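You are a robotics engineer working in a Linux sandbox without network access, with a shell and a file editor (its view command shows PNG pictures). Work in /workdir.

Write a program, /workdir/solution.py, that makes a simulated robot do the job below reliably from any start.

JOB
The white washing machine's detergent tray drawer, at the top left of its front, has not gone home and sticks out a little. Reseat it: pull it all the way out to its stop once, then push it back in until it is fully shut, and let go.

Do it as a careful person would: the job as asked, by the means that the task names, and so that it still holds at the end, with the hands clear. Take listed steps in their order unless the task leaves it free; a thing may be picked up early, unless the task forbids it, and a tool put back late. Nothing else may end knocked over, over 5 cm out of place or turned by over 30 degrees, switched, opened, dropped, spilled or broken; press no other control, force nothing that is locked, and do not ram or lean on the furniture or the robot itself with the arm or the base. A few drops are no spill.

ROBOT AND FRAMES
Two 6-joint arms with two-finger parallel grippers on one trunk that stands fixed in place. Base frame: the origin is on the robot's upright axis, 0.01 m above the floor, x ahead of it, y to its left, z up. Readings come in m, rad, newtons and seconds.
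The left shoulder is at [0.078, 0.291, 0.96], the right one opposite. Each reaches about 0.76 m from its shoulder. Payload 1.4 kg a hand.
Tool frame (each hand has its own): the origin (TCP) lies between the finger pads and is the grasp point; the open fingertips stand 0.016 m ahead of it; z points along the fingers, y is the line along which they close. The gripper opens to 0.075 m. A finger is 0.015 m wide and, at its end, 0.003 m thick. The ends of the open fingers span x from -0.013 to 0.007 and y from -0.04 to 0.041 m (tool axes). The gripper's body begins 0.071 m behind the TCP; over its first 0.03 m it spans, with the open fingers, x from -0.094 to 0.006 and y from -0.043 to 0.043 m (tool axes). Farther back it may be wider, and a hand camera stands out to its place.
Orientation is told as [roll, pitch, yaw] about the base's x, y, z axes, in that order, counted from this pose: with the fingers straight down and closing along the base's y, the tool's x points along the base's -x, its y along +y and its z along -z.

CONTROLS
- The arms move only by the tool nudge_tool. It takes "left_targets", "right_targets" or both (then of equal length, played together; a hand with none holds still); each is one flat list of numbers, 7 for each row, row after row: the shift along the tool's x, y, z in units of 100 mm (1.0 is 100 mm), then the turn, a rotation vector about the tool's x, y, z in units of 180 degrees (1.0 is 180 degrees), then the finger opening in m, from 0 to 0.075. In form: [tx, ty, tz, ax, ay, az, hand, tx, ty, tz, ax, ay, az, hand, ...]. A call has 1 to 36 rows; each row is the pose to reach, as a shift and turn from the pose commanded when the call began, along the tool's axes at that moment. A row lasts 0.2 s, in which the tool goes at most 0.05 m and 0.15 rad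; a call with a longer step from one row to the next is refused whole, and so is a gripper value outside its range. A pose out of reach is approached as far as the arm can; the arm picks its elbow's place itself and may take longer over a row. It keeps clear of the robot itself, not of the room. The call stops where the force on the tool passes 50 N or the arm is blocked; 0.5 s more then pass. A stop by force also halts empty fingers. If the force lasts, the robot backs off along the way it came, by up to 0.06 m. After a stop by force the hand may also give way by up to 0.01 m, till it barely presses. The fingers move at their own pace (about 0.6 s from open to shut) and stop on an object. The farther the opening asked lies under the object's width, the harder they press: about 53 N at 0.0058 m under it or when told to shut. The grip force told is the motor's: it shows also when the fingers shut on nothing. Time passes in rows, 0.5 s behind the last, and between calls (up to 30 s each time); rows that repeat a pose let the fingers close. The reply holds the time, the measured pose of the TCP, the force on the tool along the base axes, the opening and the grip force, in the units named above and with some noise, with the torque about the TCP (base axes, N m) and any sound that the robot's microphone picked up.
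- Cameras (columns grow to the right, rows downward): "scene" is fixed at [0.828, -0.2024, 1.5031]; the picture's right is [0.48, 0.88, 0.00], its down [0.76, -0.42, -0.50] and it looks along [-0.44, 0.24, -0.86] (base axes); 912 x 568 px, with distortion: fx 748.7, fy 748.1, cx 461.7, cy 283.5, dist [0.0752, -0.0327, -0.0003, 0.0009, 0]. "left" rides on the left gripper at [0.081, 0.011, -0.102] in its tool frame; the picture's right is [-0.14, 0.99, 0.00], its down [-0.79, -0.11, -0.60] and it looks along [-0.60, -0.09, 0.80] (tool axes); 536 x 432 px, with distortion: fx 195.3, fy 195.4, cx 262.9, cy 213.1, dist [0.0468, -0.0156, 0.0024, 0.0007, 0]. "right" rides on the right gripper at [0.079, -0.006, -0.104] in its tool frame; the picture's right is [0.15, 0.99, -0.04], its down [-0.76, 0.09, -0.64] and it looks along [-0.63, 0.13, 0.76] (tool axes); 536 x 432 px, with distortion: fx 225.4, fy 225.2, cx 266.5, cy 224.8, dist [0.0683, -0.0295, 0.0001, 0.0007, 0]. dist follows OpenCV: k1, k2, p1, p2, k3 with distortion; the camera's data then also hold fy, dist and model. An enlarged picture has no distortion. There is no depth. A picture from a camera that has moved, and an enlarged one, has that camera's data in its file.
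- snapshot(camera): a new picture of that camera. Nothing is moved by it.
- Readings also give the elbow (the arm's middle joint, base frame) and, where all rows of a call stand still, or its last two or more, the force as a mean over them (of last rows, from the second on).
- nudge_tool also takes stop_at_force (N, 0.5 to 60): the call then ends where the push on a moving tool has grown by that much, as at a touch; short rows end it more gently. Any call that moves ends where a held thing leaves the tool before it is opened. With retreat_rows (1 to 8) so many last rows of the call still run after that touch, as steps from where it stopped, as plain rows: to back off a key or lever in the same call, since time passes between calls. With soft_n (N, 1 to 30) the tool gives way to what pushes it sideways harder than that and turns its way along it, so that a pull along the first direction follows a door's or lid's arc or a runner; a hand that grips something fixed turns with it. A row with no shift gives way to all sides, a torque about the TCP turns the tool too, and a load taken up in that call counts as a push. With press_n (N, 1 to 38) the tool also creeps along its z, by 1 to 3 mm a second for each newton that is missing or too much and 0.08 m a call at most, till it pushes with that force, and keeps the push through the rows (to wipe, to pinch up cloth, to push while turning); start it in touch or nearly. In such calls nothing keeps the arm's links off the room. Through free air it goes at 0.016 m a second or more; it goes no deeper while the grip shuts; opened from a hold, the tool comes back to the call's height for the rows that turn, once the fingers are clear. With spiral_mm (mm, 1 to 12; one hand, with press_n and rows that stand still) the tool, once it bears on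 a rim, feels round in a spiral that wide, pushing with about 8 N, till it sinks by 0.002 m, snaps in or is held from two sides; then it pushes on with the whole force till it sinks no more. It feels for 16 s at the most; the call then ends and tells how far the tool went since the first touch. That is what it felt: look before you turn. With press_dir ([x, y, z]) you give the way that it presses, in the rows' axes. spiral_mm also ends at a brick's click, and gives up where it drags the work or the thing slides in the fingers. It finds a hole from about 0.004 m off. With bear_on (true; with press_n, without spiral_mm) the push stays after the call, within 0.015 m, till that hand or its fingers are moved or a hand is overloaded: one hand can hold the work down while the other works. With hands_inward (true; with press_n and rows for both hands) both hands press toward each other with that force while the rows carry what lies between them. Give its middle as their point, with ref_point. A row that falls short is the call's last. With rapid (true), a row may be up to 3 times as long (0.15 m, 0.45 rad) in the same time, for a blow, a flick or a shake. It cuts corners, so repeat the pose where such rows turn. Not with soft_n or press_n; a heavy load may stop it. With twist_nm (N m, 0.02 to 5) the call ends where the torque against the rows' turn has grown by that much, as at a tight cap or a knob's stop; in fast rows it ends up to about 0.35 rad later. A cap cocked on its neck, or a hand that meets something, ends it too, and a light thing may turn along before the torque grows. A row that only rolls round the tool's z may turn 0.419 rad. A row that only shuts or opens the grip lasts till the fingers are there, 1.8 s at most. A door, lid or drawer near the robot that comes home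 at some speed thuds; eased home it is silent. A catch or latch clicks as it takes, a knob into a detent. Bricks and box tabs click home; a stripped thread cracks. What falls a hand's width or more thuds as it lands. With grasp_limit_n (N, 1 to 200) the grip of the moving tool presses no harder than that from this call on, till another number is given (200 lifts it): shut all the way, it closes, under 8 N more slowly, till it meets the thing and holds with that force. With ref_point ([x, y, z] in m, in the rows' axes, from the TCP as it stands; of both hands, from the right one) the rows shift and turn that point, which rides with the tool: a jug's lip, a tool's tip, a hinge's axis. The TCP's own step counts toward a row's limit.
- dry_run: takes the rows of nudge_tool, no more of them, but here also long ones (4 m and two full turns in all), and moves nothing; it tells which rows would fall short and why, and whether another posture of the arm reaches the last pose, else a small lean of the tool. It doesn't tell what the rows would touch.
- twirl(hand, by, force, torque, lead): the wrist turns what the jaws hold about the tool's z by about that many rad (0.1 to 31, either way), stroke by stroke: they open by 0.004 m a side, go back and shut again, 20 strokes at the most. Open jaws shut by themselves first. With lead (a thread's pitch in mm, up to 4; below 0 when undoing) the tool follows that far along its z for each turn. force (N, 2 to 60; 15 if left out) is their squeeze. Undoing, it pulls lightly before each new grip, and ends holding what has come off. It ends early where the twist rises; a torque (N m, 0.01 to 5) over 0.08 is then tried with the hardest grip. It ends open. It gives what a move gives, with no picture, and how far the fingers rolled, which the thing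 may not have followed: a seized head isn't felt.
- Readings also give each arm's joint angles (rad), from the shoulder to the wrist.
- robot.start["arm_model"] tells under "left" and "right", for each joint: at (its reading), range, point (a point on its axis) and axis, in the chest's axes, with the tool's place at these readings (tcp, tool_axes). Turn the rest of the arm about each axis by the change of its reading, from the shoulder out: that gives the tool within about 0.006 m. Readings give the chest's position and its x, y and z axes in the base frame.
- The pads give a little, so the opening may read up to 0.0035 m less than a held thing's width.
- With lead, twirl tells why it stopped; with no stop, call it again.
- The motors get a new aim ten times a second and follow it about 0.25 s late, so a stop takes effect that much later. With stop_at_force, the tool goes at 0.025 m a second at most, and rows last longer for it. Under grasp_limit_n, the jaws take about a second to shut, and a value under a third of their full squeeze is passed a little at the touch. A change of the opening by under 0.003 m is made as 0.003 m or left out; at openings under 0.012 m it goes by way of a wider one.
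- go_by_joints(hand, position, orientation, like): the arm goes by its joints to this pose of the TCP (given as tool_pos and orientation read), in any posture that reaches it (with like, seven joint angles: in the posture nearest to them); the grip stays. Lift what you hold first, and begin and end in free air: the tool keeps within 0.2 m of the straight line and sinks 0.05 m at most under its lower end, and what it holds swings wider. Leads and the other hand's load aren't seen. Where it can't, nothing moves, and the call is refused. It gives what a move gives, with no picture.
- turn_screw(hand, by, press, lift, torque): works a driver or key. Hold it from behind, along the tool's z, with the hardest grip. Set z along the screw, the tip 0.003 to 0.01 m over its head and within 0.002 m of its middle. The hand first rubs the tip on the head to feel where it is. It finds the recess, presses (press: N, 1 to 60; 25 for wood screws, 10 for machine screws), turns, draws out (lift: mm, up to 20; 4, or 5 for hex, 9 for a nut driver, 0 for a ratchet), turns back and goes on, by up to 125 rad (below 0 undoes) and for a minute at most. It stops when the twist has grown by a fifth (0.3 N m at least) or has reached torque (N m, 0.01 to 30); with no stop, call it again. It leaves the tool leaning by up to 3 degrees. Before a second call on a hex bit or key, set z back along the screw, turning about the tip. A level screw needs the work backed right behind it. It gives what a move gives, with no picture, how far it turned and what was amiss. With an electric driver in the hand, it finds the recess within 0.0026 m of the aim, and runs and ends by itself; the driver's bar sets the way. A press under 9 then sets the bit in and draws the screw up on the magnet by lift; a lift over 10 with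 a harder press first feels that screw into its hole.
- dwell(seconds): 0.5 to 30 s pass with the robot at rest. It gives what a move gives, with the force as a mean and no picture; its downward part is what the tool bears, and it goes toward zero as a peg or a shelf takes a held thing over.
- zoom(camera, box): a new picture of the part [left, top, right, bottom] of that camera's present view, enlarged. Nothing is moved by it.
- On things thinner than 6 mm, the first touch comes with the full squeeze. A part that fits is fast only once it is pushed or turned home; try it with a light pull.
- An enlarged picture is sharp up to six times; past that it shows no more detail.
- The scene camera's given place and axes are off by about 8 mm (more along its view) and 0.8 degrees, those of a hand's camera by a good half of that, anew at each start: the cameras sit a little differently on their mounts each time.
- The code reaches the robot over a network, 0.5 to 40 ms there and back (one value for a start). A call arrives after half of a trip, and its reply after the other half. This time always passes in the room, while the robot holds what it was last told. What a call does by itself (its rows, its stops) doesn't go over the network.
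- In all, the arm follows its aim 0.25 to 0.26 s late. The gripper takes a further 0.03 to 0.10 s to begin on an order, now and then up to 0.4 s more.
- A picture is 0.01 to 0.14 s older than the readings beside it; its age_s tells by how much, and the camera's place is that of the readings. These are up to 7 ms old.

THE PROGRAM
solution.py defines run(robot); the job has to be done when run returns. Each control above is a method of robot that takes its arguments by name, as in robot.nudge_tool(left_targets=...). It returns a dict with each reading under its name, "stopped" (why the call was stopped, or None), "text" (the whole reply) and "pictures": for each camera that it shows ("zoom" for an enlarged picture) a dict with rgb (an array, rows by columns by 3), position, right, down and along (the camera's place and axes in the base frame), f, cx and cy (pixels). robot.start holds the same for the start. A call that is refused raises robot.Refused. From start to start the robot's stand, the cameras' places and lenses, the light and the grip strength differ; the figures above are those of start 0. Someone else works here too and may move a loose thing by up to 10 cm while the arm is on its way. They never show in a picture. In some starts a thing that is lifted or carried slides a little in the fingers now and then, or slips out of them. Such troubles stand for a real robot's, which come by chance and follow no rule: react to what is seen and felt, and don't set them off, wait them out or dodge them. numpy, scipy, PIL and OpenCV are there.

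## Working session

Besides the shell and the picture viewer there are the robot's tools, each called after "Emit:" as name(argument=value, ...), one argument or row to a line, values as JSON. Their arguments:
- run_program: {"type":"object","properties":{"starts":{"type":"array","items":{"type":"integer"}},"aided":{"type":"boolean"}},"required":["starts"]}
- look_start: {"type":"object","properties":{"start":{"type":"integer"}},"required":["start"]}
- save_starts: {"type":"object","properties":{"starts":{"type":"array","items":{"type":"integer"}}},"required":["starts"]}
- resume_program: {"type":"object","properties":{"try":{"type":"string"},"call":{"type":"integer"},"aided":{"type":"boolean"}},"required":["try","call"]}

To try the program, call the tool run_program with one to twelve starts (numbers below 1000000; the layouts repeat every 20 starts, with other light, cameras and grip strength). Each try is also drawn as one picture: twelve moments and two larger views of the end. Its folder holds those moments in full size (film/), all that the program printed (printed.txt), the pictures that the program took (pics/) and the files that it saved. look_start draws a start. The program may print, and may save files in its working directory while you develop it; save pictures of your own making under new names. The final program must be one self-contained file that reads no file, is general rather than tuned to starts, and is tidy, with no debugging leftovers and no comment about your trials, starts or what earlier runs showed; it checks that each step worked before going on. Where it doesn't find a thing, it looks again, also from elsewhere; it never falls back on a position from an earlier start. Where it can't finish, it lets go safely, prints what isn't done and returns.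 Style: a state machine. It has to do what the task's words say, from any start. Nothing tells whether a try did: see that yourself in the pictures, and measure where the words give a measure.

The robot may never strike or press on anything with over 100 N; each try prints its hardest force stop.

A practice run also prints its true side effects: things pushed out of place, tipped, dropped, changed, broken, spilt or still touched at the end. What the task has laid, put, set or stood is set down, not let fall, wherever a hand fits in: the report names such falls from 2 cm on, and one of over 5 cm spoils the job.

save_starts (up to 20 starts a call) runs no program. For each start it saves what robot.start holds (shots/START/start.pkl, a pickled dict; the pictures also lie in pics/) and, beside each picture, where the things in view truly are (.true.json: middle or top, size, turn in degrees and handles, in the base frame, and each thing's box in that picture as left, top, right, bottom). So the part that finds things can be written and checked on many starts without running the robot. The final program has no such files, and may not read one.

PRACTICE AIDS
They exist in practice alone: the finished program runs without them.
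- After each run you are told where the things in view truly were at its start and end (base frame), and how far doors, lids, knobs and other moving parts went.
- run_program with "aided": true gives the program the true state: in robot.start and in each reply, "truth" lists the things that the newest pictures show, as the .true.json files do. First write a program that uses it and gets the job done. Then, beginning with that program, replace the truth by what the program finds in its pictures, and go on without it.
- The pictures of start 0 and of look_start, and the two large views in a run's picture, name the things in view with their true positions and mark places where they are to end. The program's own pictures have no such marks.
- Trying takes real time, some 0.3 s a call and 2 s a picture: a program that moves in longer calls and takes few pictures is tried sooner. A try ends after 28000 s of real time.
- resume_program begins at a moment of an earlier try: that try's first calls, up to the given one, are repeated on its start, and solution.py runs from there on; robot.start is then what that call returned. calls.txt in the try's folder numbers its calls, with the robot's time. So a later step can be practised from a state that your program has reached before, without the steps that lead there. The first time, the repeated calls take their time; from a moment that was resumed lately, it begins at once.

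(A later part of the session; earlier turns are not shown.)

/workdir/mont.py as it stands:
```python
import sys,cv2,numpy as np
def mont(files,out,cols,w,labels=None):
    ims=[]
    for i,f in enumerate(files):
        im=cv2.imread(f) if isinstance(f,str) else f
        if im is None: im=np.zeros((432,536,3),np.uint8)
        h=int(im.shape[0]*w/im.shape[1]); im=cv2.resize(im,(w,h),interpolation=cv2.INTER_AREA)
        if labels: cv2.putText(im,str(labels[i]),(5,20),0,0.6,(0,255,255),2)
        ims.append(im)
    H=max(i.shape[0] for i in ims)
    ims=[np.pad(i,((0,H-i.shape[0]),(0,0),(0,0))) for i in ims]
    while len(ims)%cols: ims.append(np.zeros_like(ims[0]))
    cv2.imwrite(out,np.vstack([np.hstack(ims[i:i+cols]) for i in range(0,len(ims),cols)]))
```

View /workdir/m.png

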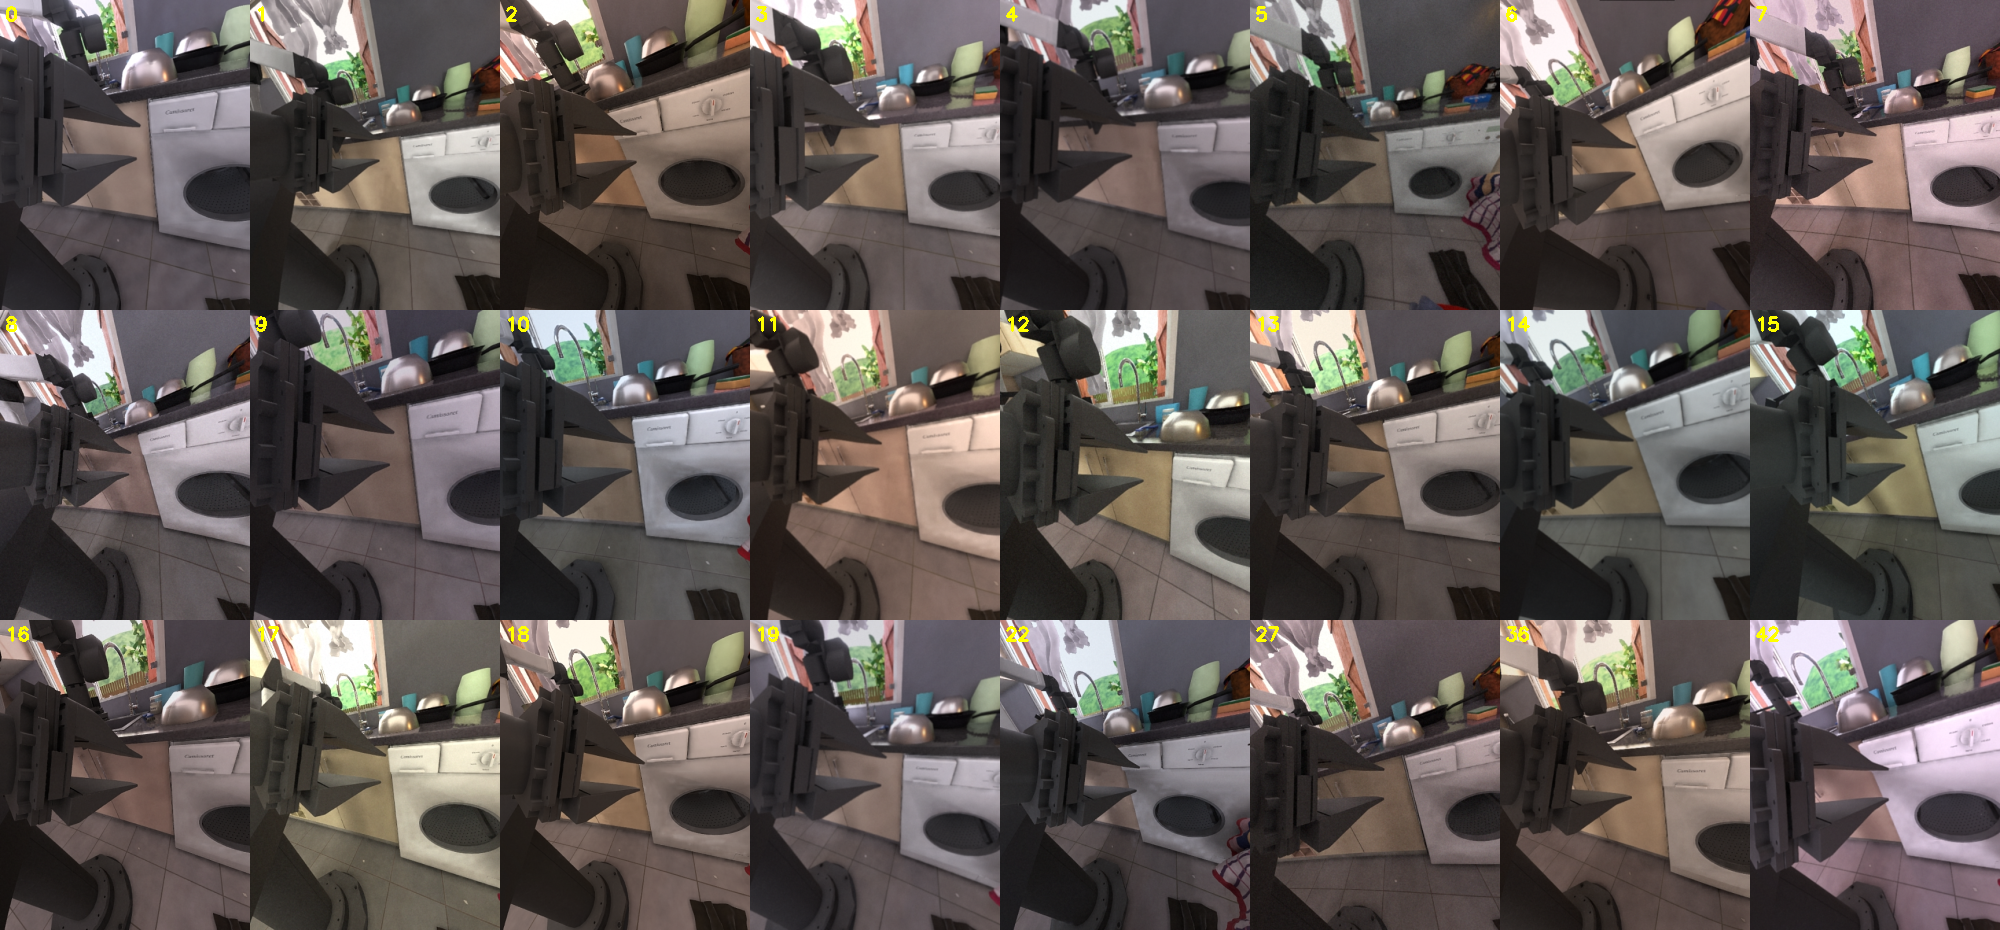

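View /workdir/m2.png

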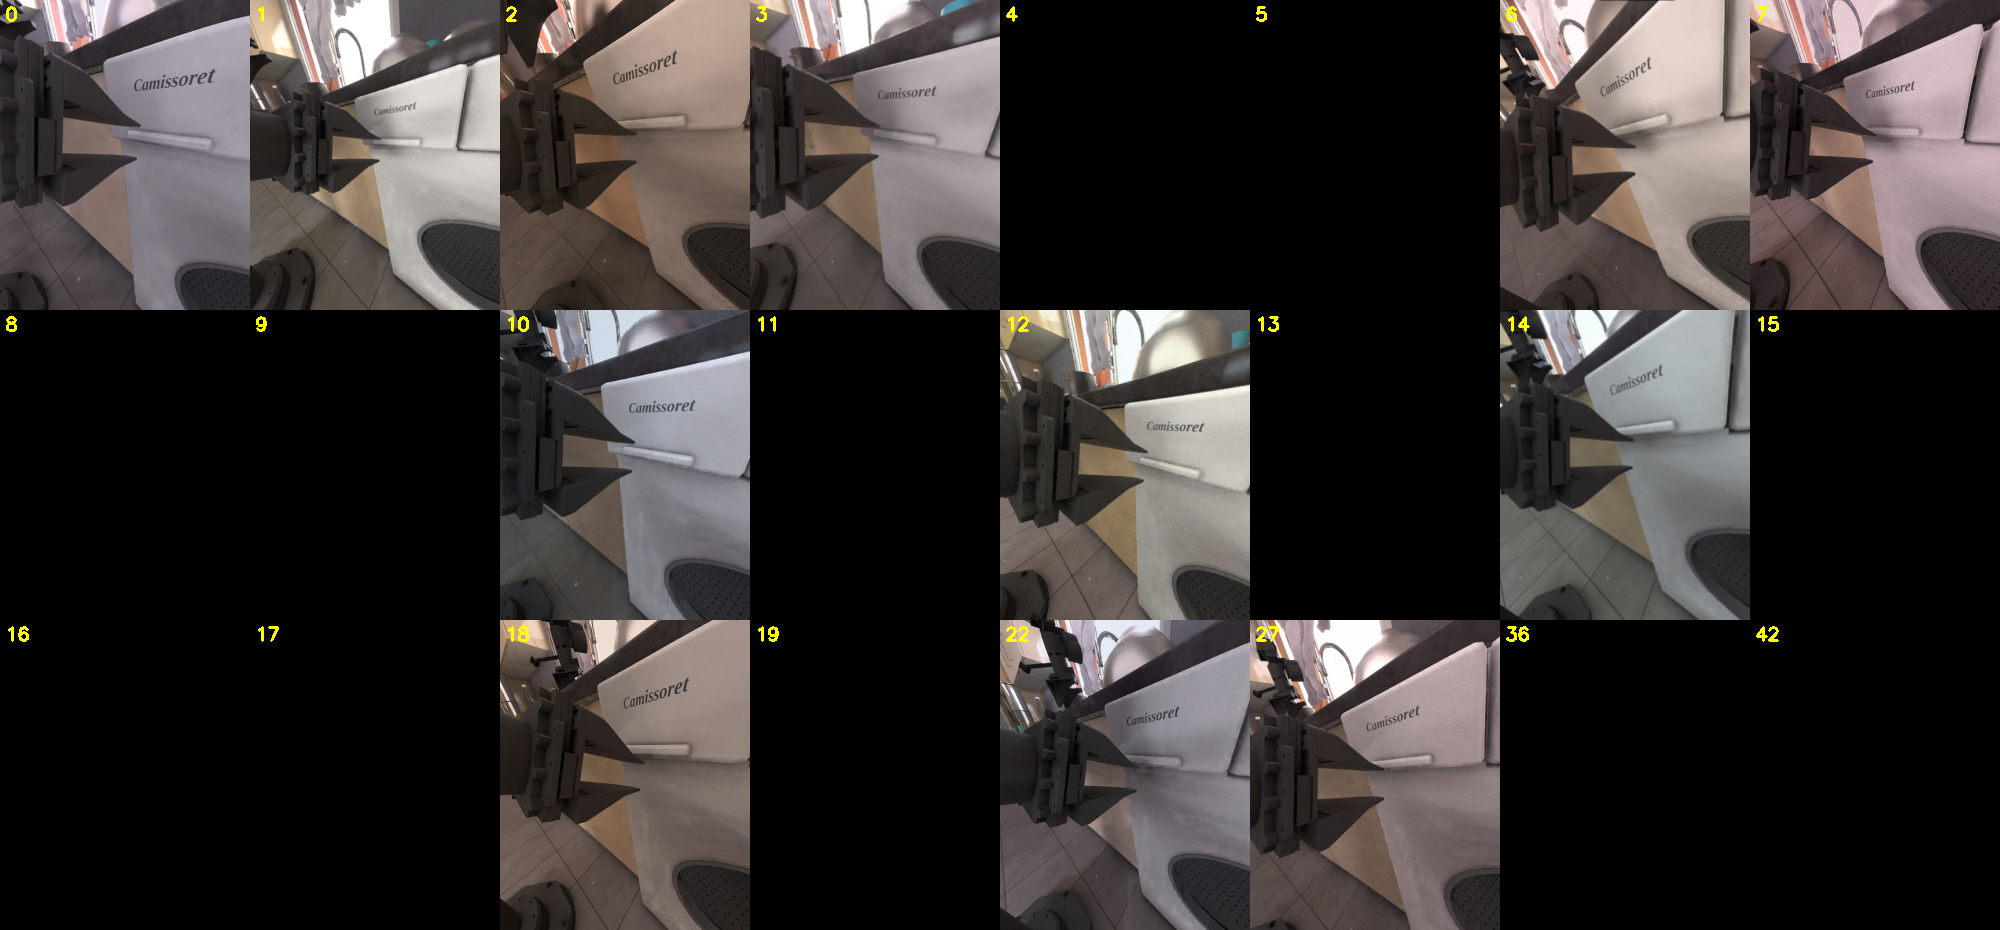

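```bash
cd /workdir; ls runs/008_start8/pics | tr '\n' ' '; cat > vis.py <<'E'
import cv2
import numpy as np
from scipy.optimize import least_squares
from scipy.spatial.transform import Rotation

UP = np.array([0.0, 0.0, 1.0])
FINGERS_DOWN = np.diag([-1.0, 1.0, -1.0])
TIP_AHEAD = 0.016


def unit(v):
    v = np.asarray(v, float)
    return v / np.linalg.norm(v, axis=-1, keepdims=True)


def turn(vector):
    return Rotation.from_rotvec(vector).as_matrix()


def turn_vector(matrix):
    return Rotation.from_matrix(matrix).as_rotvec()


class View:
    """A hand camera picture, with the camera's place in the tool frame."""

    def __init__(self, picture, tcp, axes, gap):
        self.tcp, self.axes, self.gap = tcp, axes, gap
        self.gray = np.asarray(picture["rgb"], np.float32).mean(axis=2)
        self.focal = np.array([picture["f"], picture.get("fy", picture["f"])], float)
        self.centre = np.array([picture["cx"], picture["cy"]], float)
        self.dist = np.asarray(picture.get("dist", np.zeros(5)), float)
        camera = np.array([picture["right"], picture["down"], picture["along"]], float).T
        self.mount = Rotation.from_matrix(axes.T @ camera).as_matrix()
        self.eye = axes.T @ (np.asarray(picture["position"], float) - tcp)

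    def rays(self, pixels):
        """Directions in the tool frame for pixels."""
        flat = (np.asarray(pixels, float).reshape(-1, 1, 2) - self.centre) / self.focal
        flat = cv2.undistortPoints(flat, np.eye(3), self.dist).reshape(-1, 2)
        return unit(np.c_[flat, np.ones(len(flat))] @ self.mount.T)

    def pixels(self, rays):
        """Pixels for directions in the tool frame; far outside for those the lens can't see."""
        local = np.asarray(rays, float) @ self.mount
        depth = np.maximum(local[..., 2], 1e-6)
        x, y = local[..., 0] / depth, local[..., 1] / depth
        k1, k2, p1, p2, k3 = self.dist
        r2 = np.minimum(x * x + y * y, 3.0)
        gain = 1 + r2 * (k1 + r2 * (k2 + r2 * k3))
        bent = np.stack([x * gain + 2 * p1 * x * y + p2 * (r2 + 2 * x * x),
                         y * gain + p1 * (r2 + 2 * y * y) + 2 * p2 * x * y], axis=-1)
        return np.where((x * x + y * y < 25)[..., None], bent * self.focal + self.centre, -1e4)

    def gripper_mask(self):
        """True where the hand itself may be in the picture."""
        half = self.gap / 2
        hull = [[x, side * (half + wide), z] for side in (-1, 1) for x, wide, z in
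                ((0.008, 0.012, 0.026), (0.012, 0.040, -0.045), (-0.01, 0.06, -0.075), (-0.1, 0.1, -0.16))]
        outline = cv2.convexHull(self.pixels(np.array(hull) - self.eye).astype(np.int32))
        return cv2.fillConvexPoly(np.zeros(self.gray.shape, np.uint8), outline, 1) > 0


def straight_edges(view):
    """The room's straight edges: normals of their planes of sight (tool frame) and lengths (rad)."""
    lifted = (255 * np.sqrt(view.gray / 255)).astype(np.uint8)
    lifted = cv2.createCLAHE(3.0, (4, 4)).apply(cv2.GaussianBlur(lifted, (0, 0), 0.7))
    found = cv2.createLineSegmentDetector().detect(lifted)[0]
    ends = np.zeros((0, 2, 2)) if found is None else found.reshape(-1, 2, 2)
    middle = np.clip(ends.mean(axis=1).astype(int), 0, np.array(view.gray.shape[::-1]) - 1)
    keep = ~view.gripper_mask()[middle[:, 1], middle[:, 0]]
    keep &= np.linalg.norm(ends[:, 0] - ends[:, 1], axis=1) > 14
    keep &= np.linalg.norm((ends - view.centre) / view.focal, axis=2).max(axis=1) < 1.6
    view.ends = ends[keep]
    if not keep.any():
        return np.zeros((0, 3)), np.zeros(0)
    normals = np.cross(view.rays(ends[keep, 0]), view.rays(ends[keep, 1]))
    return unit(normals), np.linalg.norm(normals, axis=1)


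def fit_room(normals, lengths, guess, doubt):
    """Refine the tool's axes in the room so that the edges run along the room's axes."""
    spread = np.hypot(0.003, 0.0012 / lengths)
    change = np.zeros(3)
    for gate in (0.04, 0.025, 0.012):
        misses = np.abs(normals @ (turn(change) @ guess).T)
        along = misses.argmin(axis=1)
        used = np.flatnonzero(misses.min(axis=1) < gate + spread)

        def residuals(x):
            miss = (normals @ (turn(x) @ guess).T)[used, along[used]] / spread[used]
            return np.r_[miss / (1 + miss ** 2 / 4) ** 0.25, x / doubt]

        change = least_squares(residuals, change, x_scale=0.01).x
    return turn(change) @ guess, np.bincount(along[used], lengths[used], 3)


def find_room(view):
    """The tool's true axes in a frame whose z is up and whose x and y follow the furniture."""
    normals, lengths = straight_edges(view)
    tilts = np.radians(np.arange(-10, 10.1, 2))
    leans = turn([[a, b, 0] for a in tilts for b in tilts]) @ view.axes
    yaws = turn(np.radians(np.arange(-90, 0, 1.5))[:, None] * UP)
    trials = (yaws[:, None] @ leans[None]).reshape(-1, 3, 3)
    misses = np.abs(trials @ normals.T).min(axis=1)
    best = trials[np.argmax(np.exp(-(misses / 0.025) ** 2) @ lengths)]
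    return fit_room(normals, lengths, best, 0.1)
E
cat > data.py <<'E'
import pickle,glob,numpy as np
from vis import *
np.set_printoptions(precision=2,suppress=True,linewidth=200)
def load():
    out={}
    for d in sorted(glob.glob('runs/00[89]_start*/data.pkl'),key=lambda s:int(s.split('start')[1].split('/')[0])):
        t,log=pickle.load(open(d,'rb')); vs=[];zs=[]
        for l in log[1:]:
            if 'at' in l: at=l['at']
            a=(np.array(at['right_tool_pos']),Rotation.from_euler('xyz',at['right_orientation']).as_matrix()@FINGERS_DOWN,at['right_finger_gap'])
            if 'right' in l['pictures']: vs.append(View(l['pictures']['right'],*a))
            else: zs.append(View(l['pictures']['zoom'],*a))
        out[int(d.split('start')[1].split('/')[0])]=(t,vs,zs)
    return out
E
cat > t1.py <<'E'
from data import *
from mont import mont
ims=[]
for k,(t,vs,zs) in load().items():
    yaw=np.arctan2(-t['axis'][1],-t['axis'][0]); o=''
    for i,v in enumerate(vs):
        A,s=find_room(v)
        e=np.degrees(turn_vector(A@v.axes.T@turn(UP*yaw)))
        o+=' [%5.1f%5.1f%5.1f]'%tuple(e)
        if k in (1,8,14) and i in(0,2,5):
            im=cv2.cvtColor(v.gray.astype(np.uint8),cv2.COLOR_GRAY2BGR); im[v.gripper_mask(),0]=120
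            n,l=straight_edges(v); m=np.abs(n@A.T)
            for e,mm in zip(v.ends,m):
                cv2.line(im,tuple(e[0].astype(int)),tuple(e[1].astype(int)),[(0,0,255),(0,255,0),(255,100,0)][mm.argmin()] if mm.min()<.02 else (0,255,255),1)
            ims.append(cv2.rotate(im,cv2.ROTATE_90_CLOCKWISE))
    print(k,o)
mont(ims,'m.png',5,380)
E
python3 t1.py
```

```text
000_left.json 000_left.png 000_right.json 000_right.png 000_scene.json 000_scene.png 002_right.json 002_right.png 003_zoom.json 003_zoom.png 006_right.json 006_right.png 008_right.json 008_right.png 010_right.json 010_right.png 012_right.json 012_right.png 015_right.json 015_right.png 016_zoom.json 016_zoom.png 0  [ -3.6 -2.5  1.0] [ -3.9 -1.7  0.9] [ -3.9 -2.6  0.4] [ -3.7 -2.8  0.4] [ -3.6 -2.4  0.6] [ -3.4 -2.9  0.6]
1  [  0.2 -8.1 -0.5] [ -0.3 -2.2 -0.6] [ -0.5 -0.9 -0.6] [ -0.1 -1.5 -0.8] [ -0.1 -1.3 -0.7] [ -0.1 -1.2 -0.8]
2  [ -0.1  1.1  2.0] [ -0.1  1.1  2.0] [ -1.7  1.7  1.8] [ -1.9  1.7  1.8] [ -1.7  1.7  1.8] [ -1.7  2.0  1.7]
3  [ -4.1 -2.6  4.7] [ -4.1 -6.2  4.9] [ -5.1 -2.8  4.0] [ -5.4 -2.4  4.1] [ -5.7 -1.8  4.2] [ -4.9 -2.6  4.1]
6  [  5.0  2.1 -1.7] [  4.9  2.7 -1.9] [  4.6  4.3 -2.0] [  4.1  4.5 -1.8] [  4.0  4.7 -1.7] [  3.9  4.9 -1.8]
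7  [  1.0 -1.0 -1.2] [  0.9 -0.9 -1.1] [  1.4  0.4 -0.9] [  1.4  0.3 -1.2] [  1.2  0.6 -1.2] [  1.5  0.4 -1.2]
8  [  3.9  0.1  0.0] [  3.7  1.2 -0.2] [  3.4  2.3 -0.1] [  3.5  2.2 -0.1] [  3.1  2.7  0.1] [  3.4  2.3 -0.0]
9  [  2.0 -1.1  0.9] [  1.9 -1.2  0.8] [  2.3 -0.5  1.0] [  1.8 -0.3  0.9] [  2.2 -0.2  0.8] [  1.8  0.2  0.9]
10  [ -4.0 -1.8 -0.2] [ -4.3 -0.4 -0.1] [ -4.3 -2.0 -0.8] [ -4.3 -1.7 -0.7] [ -4.5 -1.3 -0.7] [ -3.9 -2.0 -0.6]
11  [ -0.5 -1.4 -3.7] [ -0.3 -1.4 -3.5] [ -0.2 -0.5 -3.7] [ -0.3 -0.6 -3.8] [ -0.5 -0.8 -3.8] [  0.1 -0.5 -3.9]
12  [ -3.6 -3.4  2.0] [ -3.5 -3.4  2.1] [ -4.3 -3.3  1.8] [ -4.1 -3.3  1.6] [ -3.9 -3.4  1.8] [ -3.8 -3.3  1.8]
13  [ -0.5  0.6 -2.2] [ -0.3  1.3 -2.0] [  0.2  1.0 -2.4] [ -0.3  1.7 -2.5] [ -0.5  1.6 -2.5] [ -1.2  2.2 -2.3]
14  [  3.9  0.9  1.3] [  3.8  1.1  1.4] [  3.4  2.3  1.3] [  3.2  2.9  1.5] [  2.9  3.1  1.6] [  2.8  3.3  1.6]
15  [  1.9  2.8 -0.8] [  2.0  2.5 -1.0] [  2.1  3.4 -0.8] [  1.4  3.3 -1.1] [  1.1  3.4 -0.9] [  1.4  3.4 -0.9]
16  [  0.1  3.0 -0.7] [  0.3  2.7 -0.7] [  0.6  2.9 -0.9] [  0.2  3.2 -1.2] [ -0.4  3.6 -1.1] [  0.1  3.2 -1.1]
17  [  0.9 -4.7  0.7] [  0.7 -4.2  0.8] [  1.1 -3.4  0.8] [  1.6 -3.7  1.3] [  1.6 -3.5  1.2] [  1.6 -3.3  1.3]
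18  [  0.0  3.9 -0.8] [  0.2  3.9 -0.7] [ -0.3  3.8 -1.3] [ -0.7  3.8 -1.3] [ -1.1  4.2 -1.2] [ -1.1  4.3 -1.2]
19  [ -4.6 -0.9  2.5] [ -4.6 -0.9  2.5] [ -5.1 -1.9  1.5] [ -5.4 -2.1  1.7] [ -5.2 -1.9  1.8] [ -5.3 -1.7  1.8]
22  [ -0.1  0.1  2.1] [ -0.3  1.3  1.8] [ -1.4  1.3  1.6] [ -1.8  3.1  1.8] [ -2.1  2.5  1.8] [ -1.2  0.8  1.8]
27  [  1.3 -0.9 -1.2] [  1.4 -0.8 -1.2] [  1.5  0.6 -1.0] [  1.4  1.0 -1.4] [  1.4  0.9 -1.2] [  1.3  0.8 -1.2]
36  [  0.3  2.7 -1.1] [  0.4  2.7 -1.0] [  0.8  2.5 -1.2] [  0.4  2.9 -1.3] [  0.2  2.9 -1.3] [  0.1  2.9 -1.3]
42  [ -0.3  1.0  1.9] [ -0.3  0.8  1.9] [ -1.6  1.8  1.7] [ -1.9  1.9  1.5] [ -2.0  1.9  1.7] [ -1.5  1.5  1.5]
```

View /workdir/m.png

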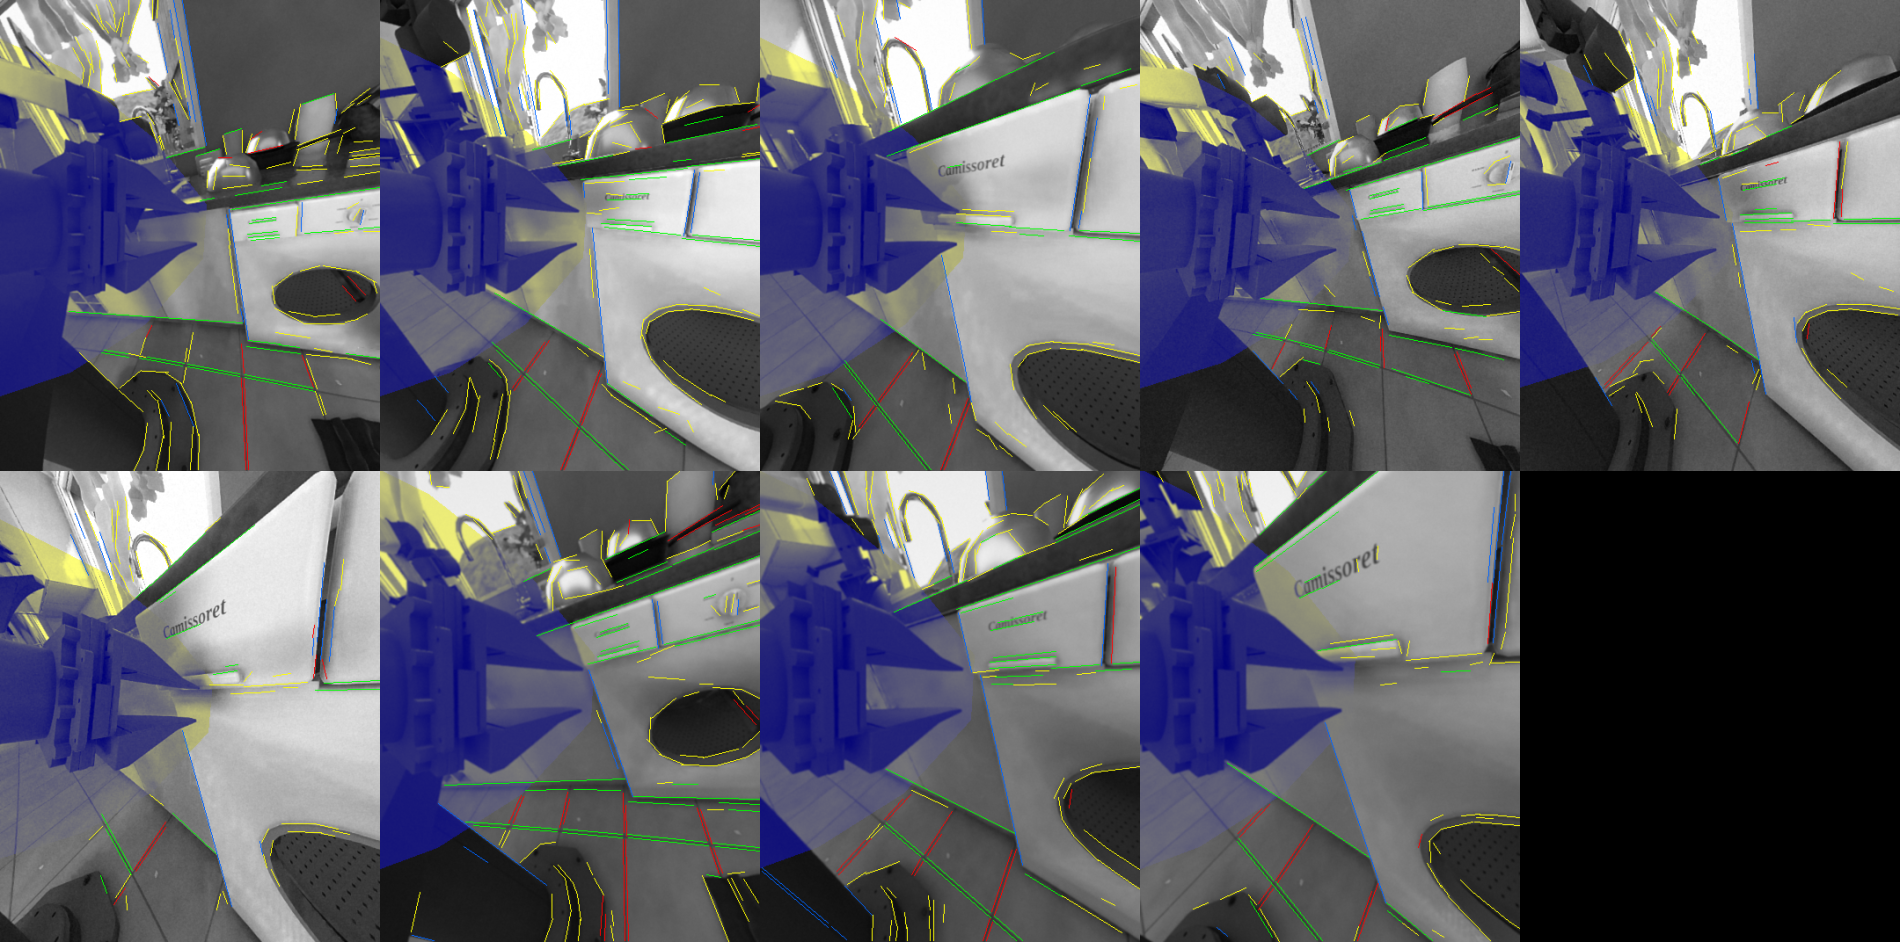

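```bash
cd /workdir; python3 - <<'E'
s=open('vis.py').read()
s=s.replace("    view.ends = ends[keep]\n","")
s=s.replace("((0.008, 0.012, 0.026), (0.012, 0.040, -0.045), (-0.01, 0.06, -0.075), (-0.1, 0.1, -0.16))","((0.008, 0.01, 0.024), (0.01, 0.035, -0.045), (-0.01, 0.055, -0.075), (-0.05, 0.06, -0.14))")
s=s[:s.index("def straight_edges")]
s+='''def straight_edges(view):
    """The room's straight edges: normals of their planes of sight (base axes), scaled by length."""
    lifted = (255 * np.sqrt(view.gray / 255)).astype(np.uint8)
    lifted = cv2.createCLAHE(3.0, (4, 4)).apply(cv2.GaussianBlur(lifted, (0, 0), 0.7))
    found = cv2.createLineSegmentDetector().detect(lifted)[0]
    ends = np.zeros((0, 2, 2)) if found is None else found.reshape(-1, 2, 2)
    middle = np.clip(ends.mean(axis=1).astype(int), 0, np.array(view.gray.shape[::-1]) - 1)
    keep = ~view.gripper_mask()[middle[:, 1], middle[:, 0]]
    keep &= np.linalg.norm(ends[:, 0] - ends[:, 1], axis=1) > 14
    keep &= np.linalg.norm((ends - view.centre) / view.focal, axis=2).max(axis=1) < 1.6
    if not keep.any():
        return np.zeros((0, 3))
    return np.cross(view.rays(ends[keep, 0]), view.rays(ends[keep, 1])) @ view.axes.T


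def fit_room(edges, guess, doubt):
    """Refine the turn from read base axes to room axes, so that the edges run along the latter."""
    normals, lengths = unit(edges), np.linalg.norm(edges, axis=1)
    spread = np.hypot(0.003, 0.0012 / lengths)
    change = np.zeros(3)
    for gate in (0.04, 0.025, 0.012):
        misses = np.abs(normals @ (turn(change) @ guess).T)
        along = misses.argmin(axis=1)
        used = np.flatnonzero(misses.min(axis=1) < gate + spread)

        def residuals(x):
            miss = (normals @ (turn(x) @ guess).T)[used, along[used]] / spread[used]
            return np.r_[miss / (1 + miss ** 2 / 4) ** 0.25, x / doubt]

        change = least_squares(residuals, change, x_scale=0.01).x
    return turn(change) @ guess


def find_room(edges):
    """The turn from read base axes to axes that are upright and square to the furniture."""
    normals, lengths = unit(edges), np.linalg.norm(edges, axis=1)
    tilts = np.radians(np.arange(-9, 9.1, 1.5))
    leans = turn([[a, b, 0] for a in tilts for b in tilts])
    yaws = turn(np.radians(np.arange(0, 90, 1.0))[:, None] * UP)
    trials = (yaws[:, None] @ leans[None]).reshape(-1, 3, 3)
    misses = np.abs(trials @ normals.T).min(axis=1)
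    best = trials[np.argmax(np.exp(-(misses / 0.02) ** 2) @ lengths)]
    return fit_room(edges, best, 0.1)


def sight_lines(centre, step, shape):
    """Room directions (ahead, left, up) of a grid on the front, given in tangents (right, down)."""
    rows, columns = np.indices(shape, float)
    right = centre[0] + (columns - (shape[1] - 1) / 2) * step
    down = centre[1] + (rows - (shape[0] - 1) / 2) * step
    return np.stack([np.ones(shape), -right, -down], axis=-1)


def flatten(view, room, centre, step, shape):
    """The furniture's front as if seen square on, and where it shows clear of the hand."""
    pixels = view.pixels(sight_lines(centre, step, shape) @ room @ view.axes).astype(np.float32)
    middle = pixels[shape[0] // 2, shape[1] // 2:shape[1] // 2 + 2]
    density = float(np.clip(np.linalg.norm(middle[1] - middle[0]), 0.1, 4))
    source = cv2.GaussianBlur(view.gray, (0, 0), 0.4 * density) if density > 1.2 else view.gray
    flat = cv2.remap(source, pixels, None, cv2.INTER_CUBIC, borderMode=cv2.BORDER_REPLICATE)
    clear = cv2.remap((~view.gripper_mask()).astype(np.uint8), pixels, None, cv2.INTER_NEAREST) > 0
    return np.maximum(flat, 1), clear, density


def ink(flat, size):
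    """How much darker thin marks are than the ground they lie on, and that ground."""
    smooth = cv2.GaussianBlur(flat, (0, 0), 1.0)
    ground = cv2.morphologyEx(smooth, cv2.MORPH_CLOSE, np.ones((size, size), np.uint8))
    return 1 - smooth / ground, ground


def level_marks(flat, clear, size, darkness):
    """Boxes of dark, level streaks that stand alone on a light, plain ground; the likeliest first."""
    dark, ground = ink(flat, size)
    marks = cv2.morphologyEx((dark > darkness).astype(np.uint8), cv2.MORPH_CLOSE,
                             np.ones((3, size // 2 | 1), np.uint8))
    light = np.median(flat[clear]) if clear.any() else 255
    found = []
    for x, y, w, h, _ in cv2.connectedComponentsWithStats(marks)[2][1:]:
        rim = max(4, w // 8)
        if w < 1.5 * size or not 2.5 < w / h < 14 or min(x, y) < rim:
            continue
        around = np.s_[y - rim:y + h + rim, x - rim:x + w + rim]
        ring = np.ones(dark[around].shape, bool)
        ring[rim - 1:rim + h + 1, rim - 1:rim + w + 1] = False
        low, middle, high = np.percentile(ground[around][ring], [5, 50, 95])
        if clear[y:y + h, x - 2:x + w + 2].all() and low > 0.55 * high and middle > 0.8 * light:
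            contrast = dark[y:y + h, x:x + w].mean() - 2 * dark[around][ring].mean()
            found.append((contrast * middle * low / high, (x, y, w, h)))
    return [box for _, box in sorted(found, reverse=True)], dark


def box_spot(box, centre, step, shape):
    """A box of a flattened picture as a spot: right, down and length, in tangents."""
    x, y, w, h = box
    return np.array([centre[0] + (x + (w - shape[1]) / 2) * step,
                     centre[1] + (y + (h - shape[0]) / 2) * step, w * step])


def print_candidates(view, room):
    """Spots in a wide picture that may be a line of print."""
    grid = (0.0, 0.4), 1 / 350, (640, 900)
    flat, clear, _ = flatten(view, room, *grid)
    return [box_spot(box, *grid) for box in level_marks(flat, clear, 15, 0.09)[0]]


def read_print(view, room, spot):
    """If lettering shows at the spot: its exact spot and a picture of its ink, else None."""
    grid = spot[:2], spot[2] / 240, (160, 440)
    flat, clear, _ = flatten(view, room, *grid)
    boxes, dark = level_marks(flat, clear, 31, 0.2)
    for x, y, w, h in boxes:
        line = dark[y + h // 2:y + h * 3 // 4 + 1, x:x + w].mean(axis=0)
        strokes = len(find_peaks(line, prominence=0.25 * line.max())[0])
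        if w > 150 and strokes >= 7:
            spot = box_spot((x, y, w, h), *grid)
            flat = flatten(view, room, spot[:2], spot[2] / PRINT_PIXELS, PRINT_SHAPE)[0]
            return spot, ink(flat, 21)[0]
    return None


def track_print(view, room, pattern, spot, slack):
    """The spot of the known lettering near where it is expected, else None."""
    step, shape = spot[2] / PRINT_PIXELS, (300, 480)
    flat, _, density = flatten(view, room, spot[:2], step, shape)
    dark = ink(flat, 27)[0]
    pattern = cv2.GaussianBlur(pattern, (0, 0), 0.6 / min(density, 1))
    best = (-1, None)
    for scale in np.exp(np.arange(-slack, slack + 1e-6, 0.02)):
        sized = cv2.resize(pattern, None, fx=scale, fy=scale)
        _, score, _, corner = cv2.minMaxLoc(cv2.matchTemplate(dark, sized, cv2.TM_CCOEFF_NORMED))
        if score > best[0]:
            best = (score, np.float32([[scale, 0, corner[0]], [0, scale, corner[1]]]))
    try:
        score, warp = cv2.findTransformECC(pattern, dark, best[1], cv2.MOTION_AFFINE,
                                           (cv2.TERM_CRITERIA_COUNT | cv2.TERM_CRITERIA_EPS, 60, 1e-6), None, 5)
    except cv2.error:
        return None
    track_print.score = (best[0], score, warp[1, 1] / warp[0, 0])
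    if score < 0.75 or abs(warp[1, 1] / warp[0, 0] - 1) > 0.3:
        return None
    middle = warp @ [(PRINT_SHAPE[1] - 1) / 2, (PRINT_SHAPE[0] - 1) / 2, 1]
    return np.r_[spot[:2] + (middle - (np.array(shape[::-1]) - 1) / 2) * step, spot[2] * warp[0, 0]]
'''
s=s.replace("TIP_AHEAD = 0.016\n","TIP_AHEAD = 0.016\nPRINT_PIXELS = 160\nPRINT_SHAPE = (48, 184)\n").replace("from scipy.spatial","from scipy.signal import find_peaks\nfrom scipy.spatial")
open('vis.py','w').write(s)
E
cat > t2.py <<'E'
from data import *
from mont import mont
ims=[];res={}
def wv(s): return np.array([1,-s[0],-s[1]])/s[2]
def tri(obs,room,psi0):
    def f(x): return np.r_[np.concatenate([(turn(-x[0]*UP)@v.tcp+room@v.axes@v.eye+x[1]*wv(s)-x[2:])*[1,1,.4] for v,s in obs])/.002,(x[0]-psi0)/.06]
    return least_squares(f,[psi0,.1,0,0,0]).x
for k,(t,vs,zs) in load().items():
    yaw=np.arctan2(-t['axis'][1],-t['axis'][0])
    Q=find_room(np.vstack([straight_edges(v) for v in vs[:2]]))
    rooms=[turn(UP*np.pi/2*i)@Q for i in range(4)]
    room=max(rooms,key=lambda r:r[0]@-np.array(t['axis']))
    e0=np.degrees(turn_vector(room@turn(UP*yaw)))
    nc=[len(print_candidates(vs[0],r)) for r in rooms]
    c=print_candidates(vs[0],room); c1=print_candidates(vs[1],room)
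    got=[read_print(zs[0],room,s) for s in c]
    logo=np.array(t['handles'][0])+[0,0,.055]
    def exp(v,room):
        d=turn(-yaw*UP)@(logo-v.tcp)-room@v.axes@v.eye+[.007,0,0]; return np.array([-d[1],-d[2],.095])/d[0]
    rank=[[i for i,s in enumerate(cc) if np.linalg.norm(s-exp(v,room))<.06] for cc,v in ((c,vs[0]),(c1,vs[1]))]
    room=fit_room(np.vstack([straight_edges(v) for v in vs[2:5]]),room,.02)
    g=[x for x in got if x]; g=g[0] if g else read_print(vs[3],room,exp(vs[3],room))
    obs=[];sc=[]
    for v in vs[2:]:
        s=track_print(v,room,g[1],exp(v,room),.2); sc.append(track_print.score[1]); obs.append((v,s))
    x=tri(obs,room,yaw); x2=tri(obs[:3],room,yaw)
    print(k,e0,np.degrees(turn_vector(room@turn(UP*yaw))),nc,rank,[int(x is not None) for x in got],'%.2f'%min(sc),'dyaw %.1f L %.1f %.1f'%(np.degrees(x[0]-yaw),x[1]*1e3,x2[1]*1e3),((x[2:]-turn(-x[0]*UP)@t['handles'][0])*1e3).round())
    res[k]=(room,x,obs)
    im=np.vstack([flatten(v,room,s[:2]+[0,.55*s[2]],s[2]/160,(110,260))[0] for v,s in (obs[0],obs[1],obs[3])])
    ims.append(cv2.cvtColor(np.clip((im/np.median(im)-1)*350+140,0,255).astype(np.uint8),cv2.COLOR_GRAY2BGR))
pickle.dump(res,open('res.pkl','wb'))
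mont(ims,'m.png',8,240,list(res))
E
python3 t2.py
```

```text
0 [-3.7  -2.18  0.92] [-3.76 -2.63  0.44] [0, 0, 0, 4] [[0], [0]] [1, 0, 0, 0] 0.99 dyaw 0.1 L 88.6 88.4 [11. -6. 53.]
1 [-0.27 -2.16 -0.66] [-0.24 -1.24 -0.67] [0, 0, 0, 4] [[0], [0]] [1, 0, 0, 0] 0.79 dyaw -3.2 L 70.3 67.6 [ -8. -19.  49.]
2 [-0.11  1.05  1.99] [-1.73  1.65  1.78] [0, 0, 0, 0] [[], []] [] 0.99 dyaw 0.8 L 87.3 87.3 [ 8.  4. 65.]Traceback (most recent call last):
  File "/workdir/t2.py", line 26, in <module>
    x=tri(obs,room,yaw); x2=tri(obs[:3],room,yaw)
  File "/workdir/t2.py", line 7, in tri
    return least_squares(f,[psi0,.1,0,0,0]).x
           ~~~~~~~~~~~~~^^^^^^^^^^^^^^^^^^^
    return func(*args, **kwargs)
    vector_fun = VectorFunction(
        fun_wrapped,
    ...<6 lines>...
        workers=workers
    )
    self._update_fun()
    ~~~~~~~~~~~~~~~~^^
    self.f = self.fun_wrapped(xp_copy(self.x))
             ~~~~~~~~~~~~~~~~^^^^^^^^^^^^^^^^^
    return np.atleast_1d(self.fun(x))
                         ~~~~~~~~^^^
    return self.f(x, *self.args, **self.kwargs)
           ~~~~~~^^^^^^^^^^^^^^^^^^^^^^^^^^^^^^
  File "/workdir/t2.py", line 6, in f
    def f(x): return np.r_[np.concatenate([(turn(-x[0]*UP)@v.tcp+room@v.axes@v.eye+x[1]*wv(s)-x[2:])*[1,1,.4] for v,s in obs])/.002,(x[0]-psi0)/.06]
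                                                                                        ~~^^^
  File "/workdir/t2.py", line 4, in wv
    def wv(s): return np.array([1,-s[0],-s[1]])/s[2]
                                   ~^^^
TypeError: 'NoneType' object is not subscriptable
```

View /workdir/m.png

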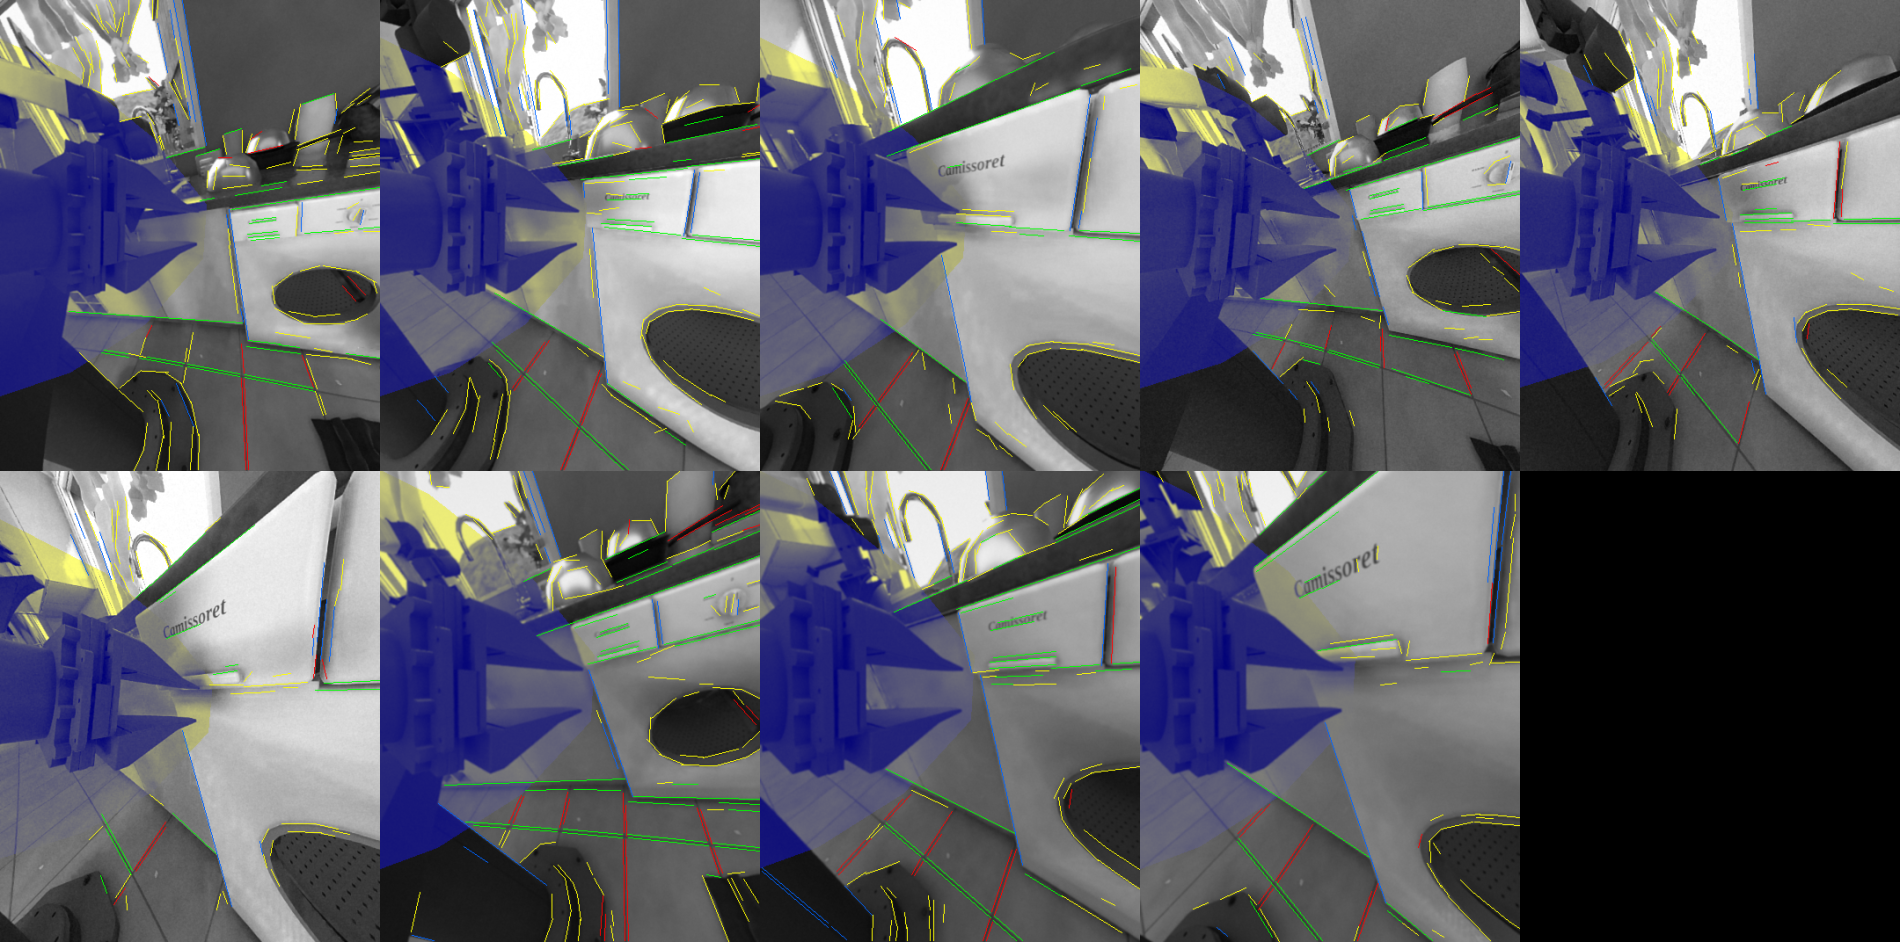

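```bash
cd /workdir; sed -i "s/-d\[2\],.095\]/-d[2],.547*t['shut_open'][1]]/" t2.py; sed -i 's/score < 0.75/score < 0.9/' vis.py; rm m.png; python3 t2.py 2>&1 | tail -24
```

```text
0 [-3.7  -2.18  0.92] [-3.76 -2.63  0.44] [0, 0, 0, 4] [[0], [0]] [1, 0, 0, 0] 0.99 dyaw 0.1 L 88.5 88.4 [11. -6. 53.]
1 [-0.27 -2.16 -0.66] [-0.24 -1.24 -0.67] [0, 0, 0, 4] [[0], [0]] [1, 0, 0, 0] 0.98 dyaw 0.7 L 78.4 78.4 [26.  4. 47.]
2 [-0.11  1.05  1.99] [-1.73  1.65  1.78] [0, 0, 0, 0] [[], []] [] 0.99 dyaw 0.8 L 87.2 87.3 [ 8.  4. 65.]
3 [-4.19 -1.72  4.84] [-5.25 -2.46  4.07] [0, 0, 0, 2] [[0], [0]] [1, 0] 0.97 dyaw 1.6 L 66.9 67.0 [ 15. -10.  41.]
6 [ 4.9   2.44 -1.79] [ 4.5   4.23 -1.84] [0, 0, 0, 2] [[1], []] [1, 0] 0.98 dyaw 0.2 L 85.9 85.8 [ 2. 10. 88.]
7 [ 0.97 -0.91 -1.17] [ 1.34  0.4  -1.14] [0, 0, 0, 2] [[0], [0]] [1, 0] 0.97 dyaw 0.8 L 79.0 79.1 [12.  8. 59.]
8 [ 3.79  0.61 -0.09] [ 3.39  2.31 -0.1 ] [0, 0, 0, 2] [[], []] [1, 0] 0.97 dyaw 0.6 L 85.2 85.2 [ 7. 13. 79.]
9 [ 1.94 -1.11  0.82] [ 2.01 -0.22  0.9 ] [0, 0, 0, 2] [[0], [0]] [1, 0] 0.99 dyaw 0.4 L 87.2 87.2 [16.  1. 66.]
10 [-4.18 -1.15 -0.17] [-4.29 -1.8  -0.69] [0, 0, 0, 3] [[0], [0]] [1, 0, 0] 0.99 dyaw -0.3 L 87.2 87.2 [ 8. -8. 48.]
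11 [-0.37 -1.44 -3.64] [-0.3  -0.56 -3.75] [0, 0, 0, 2] [[0], [0]] [1, 0] 0.97 dyaw -0.1 L 72.8 72.9 [ 8. -5. 55.]
12 [-3.58 -3.31  2.07] [-4.17 -3.42  1.72] [0, 0, 0, 3] [[0], [0]] [1, 0, 0] 0.98 dyaw 1.0 L 79.0 79.0 [ 13. -10.  36.]
13 [-0.34  0.98 -2.07] [-0.25  1.59 -2.45] [0, 0, 0, 3] [[0], [0]] [1, 0, 0] 0.99 dyaw -1.0 L 86.6 86.6 [11.  0. 68.]
14 [3.86 0.99 1.32] [3.19 2.65 1.5 ] [0, 0, 0, 3] [[0], [0]] [1, 0, 0] 0.98 dyaw 0.7 L 75.2 75.3 [15.  8. 73.]
15 [ 1.93  2.6  -0.91] [ 1.72  3.22 -0.97] [0, 0, 0, 2] [[0], [0]] [1, 0] 0.99 dyaw 1.9 L 79.5 79.8 [13.  9. 73.]
16 [ 0.16  2.82 -0.7 ] [ 0.29  3.07 -1.07] [0, 0, 0, 3] [[0], [0]] [1, 0, 0] 0.96 dyaw 1.5 L 79.7 79.8 [-0.  9. 71.]
17 [ 0.82 -4.61  0.71] [ 1.45 -3.58  1.13] [0, 0, 0, 2] [[0], [0]] [1, 0] 0.98 dyaw 0.4 L 85.3 85.4 [20. -4. 49.]
18 [ 0.1   3.9  -0.77] [-0.73  3.87 -1.3 ] [0, 0, 0, 1] [[0], []] [1] 0.98 dyaw -0.1 L 85.8 85.7 [ 2.  8. 79.]
19 [-4.64 -0.9   2.51] [-5.17 -1.97  1.69] [0, 0, 0, 3] [[0], [0]] [1, 0, 0] 0.97 dyaw 0.0 L 67.7 67.5 [11. -9. 47.]
Traceback (most recent call last):
  File "/workdir/t2.py", line 25, in <module>
    s=track_print(v,room,g[1],exp(v,room),.2); sc.append(track_print.score[1]); obs.append((v,s))
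                         ~^^^
TypeError: 'NoneType' object is not subscriptable
```

View /workdir/m.png

```text
The path /workdir/m.png does not exist. Please provide a valid path.
```

```bash
cd /workdir; sed -i "s/else read_print(vs\[3\],room,exp(vs\[3\],room))/else (read_print(vs[3],room,exp(vs[3],room)) or read_print(vs[4],room,exp(vs[4],room)) or read_print(vs[5],room,exp(vs[5],room)))/" t2.py; python3 t2.py 2>&1 | tail -4
```

```text
  File "/workdir/t2.py", line 25, in <module>
    s=track_print(v,room,g[1],exp(v,room),.2); sc.append(track_print.score[1]); obs.append((v,s))
                         ~^^^
TypeError: 'NoneType' object is not subscriptable
```

View /workdir/m.png

```text
The path /workdir/m.png does not exist. Please provide a valid path.
```

```bash
cd /workdir; cat > t3.py <<'E'
from data import *
from mont import mont
D=load(); t,vs,zs=D[22]; ims=[]
yaw=np.arctan2(-t['axis'][1],-t['axis'][0])
Q=find_room(np.vstack([straight_edges(v) for v in vs[:2]]))
room=max([turn(UP*np.pi/2*i)@Q for i in range(4)],key=lambda r:r[0]@-np.array(t['axis']))
print(np.degrees(turn_vector(room@turn(UP*yaw))))
for v in (vs[0],vs[2],vs[3]):
    im=cv2.cvtColor(v.gray.astype(np.uint8),cv2.COLOR_GRAY2BGR); im[v.gripper_mask(),0]=120
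    ims.append(cv2.rotate(im,cv2.ROTATE_90_CLOCKWISE))
    c=print_candidates(v,room); print(c,[read_print(v,room,s) is not None for s in c])
mont(ims,'m.png',3,400)
E
python3 t3.py
```

```text
[-0.26  1.04  1.9 ]
[] []
[array([-0.33,  0.11,  0.32])] [True]
[array([-0.44, -0.07,  0.44]), array([-0.08,  0.34,  0.12])] [True, False]
```

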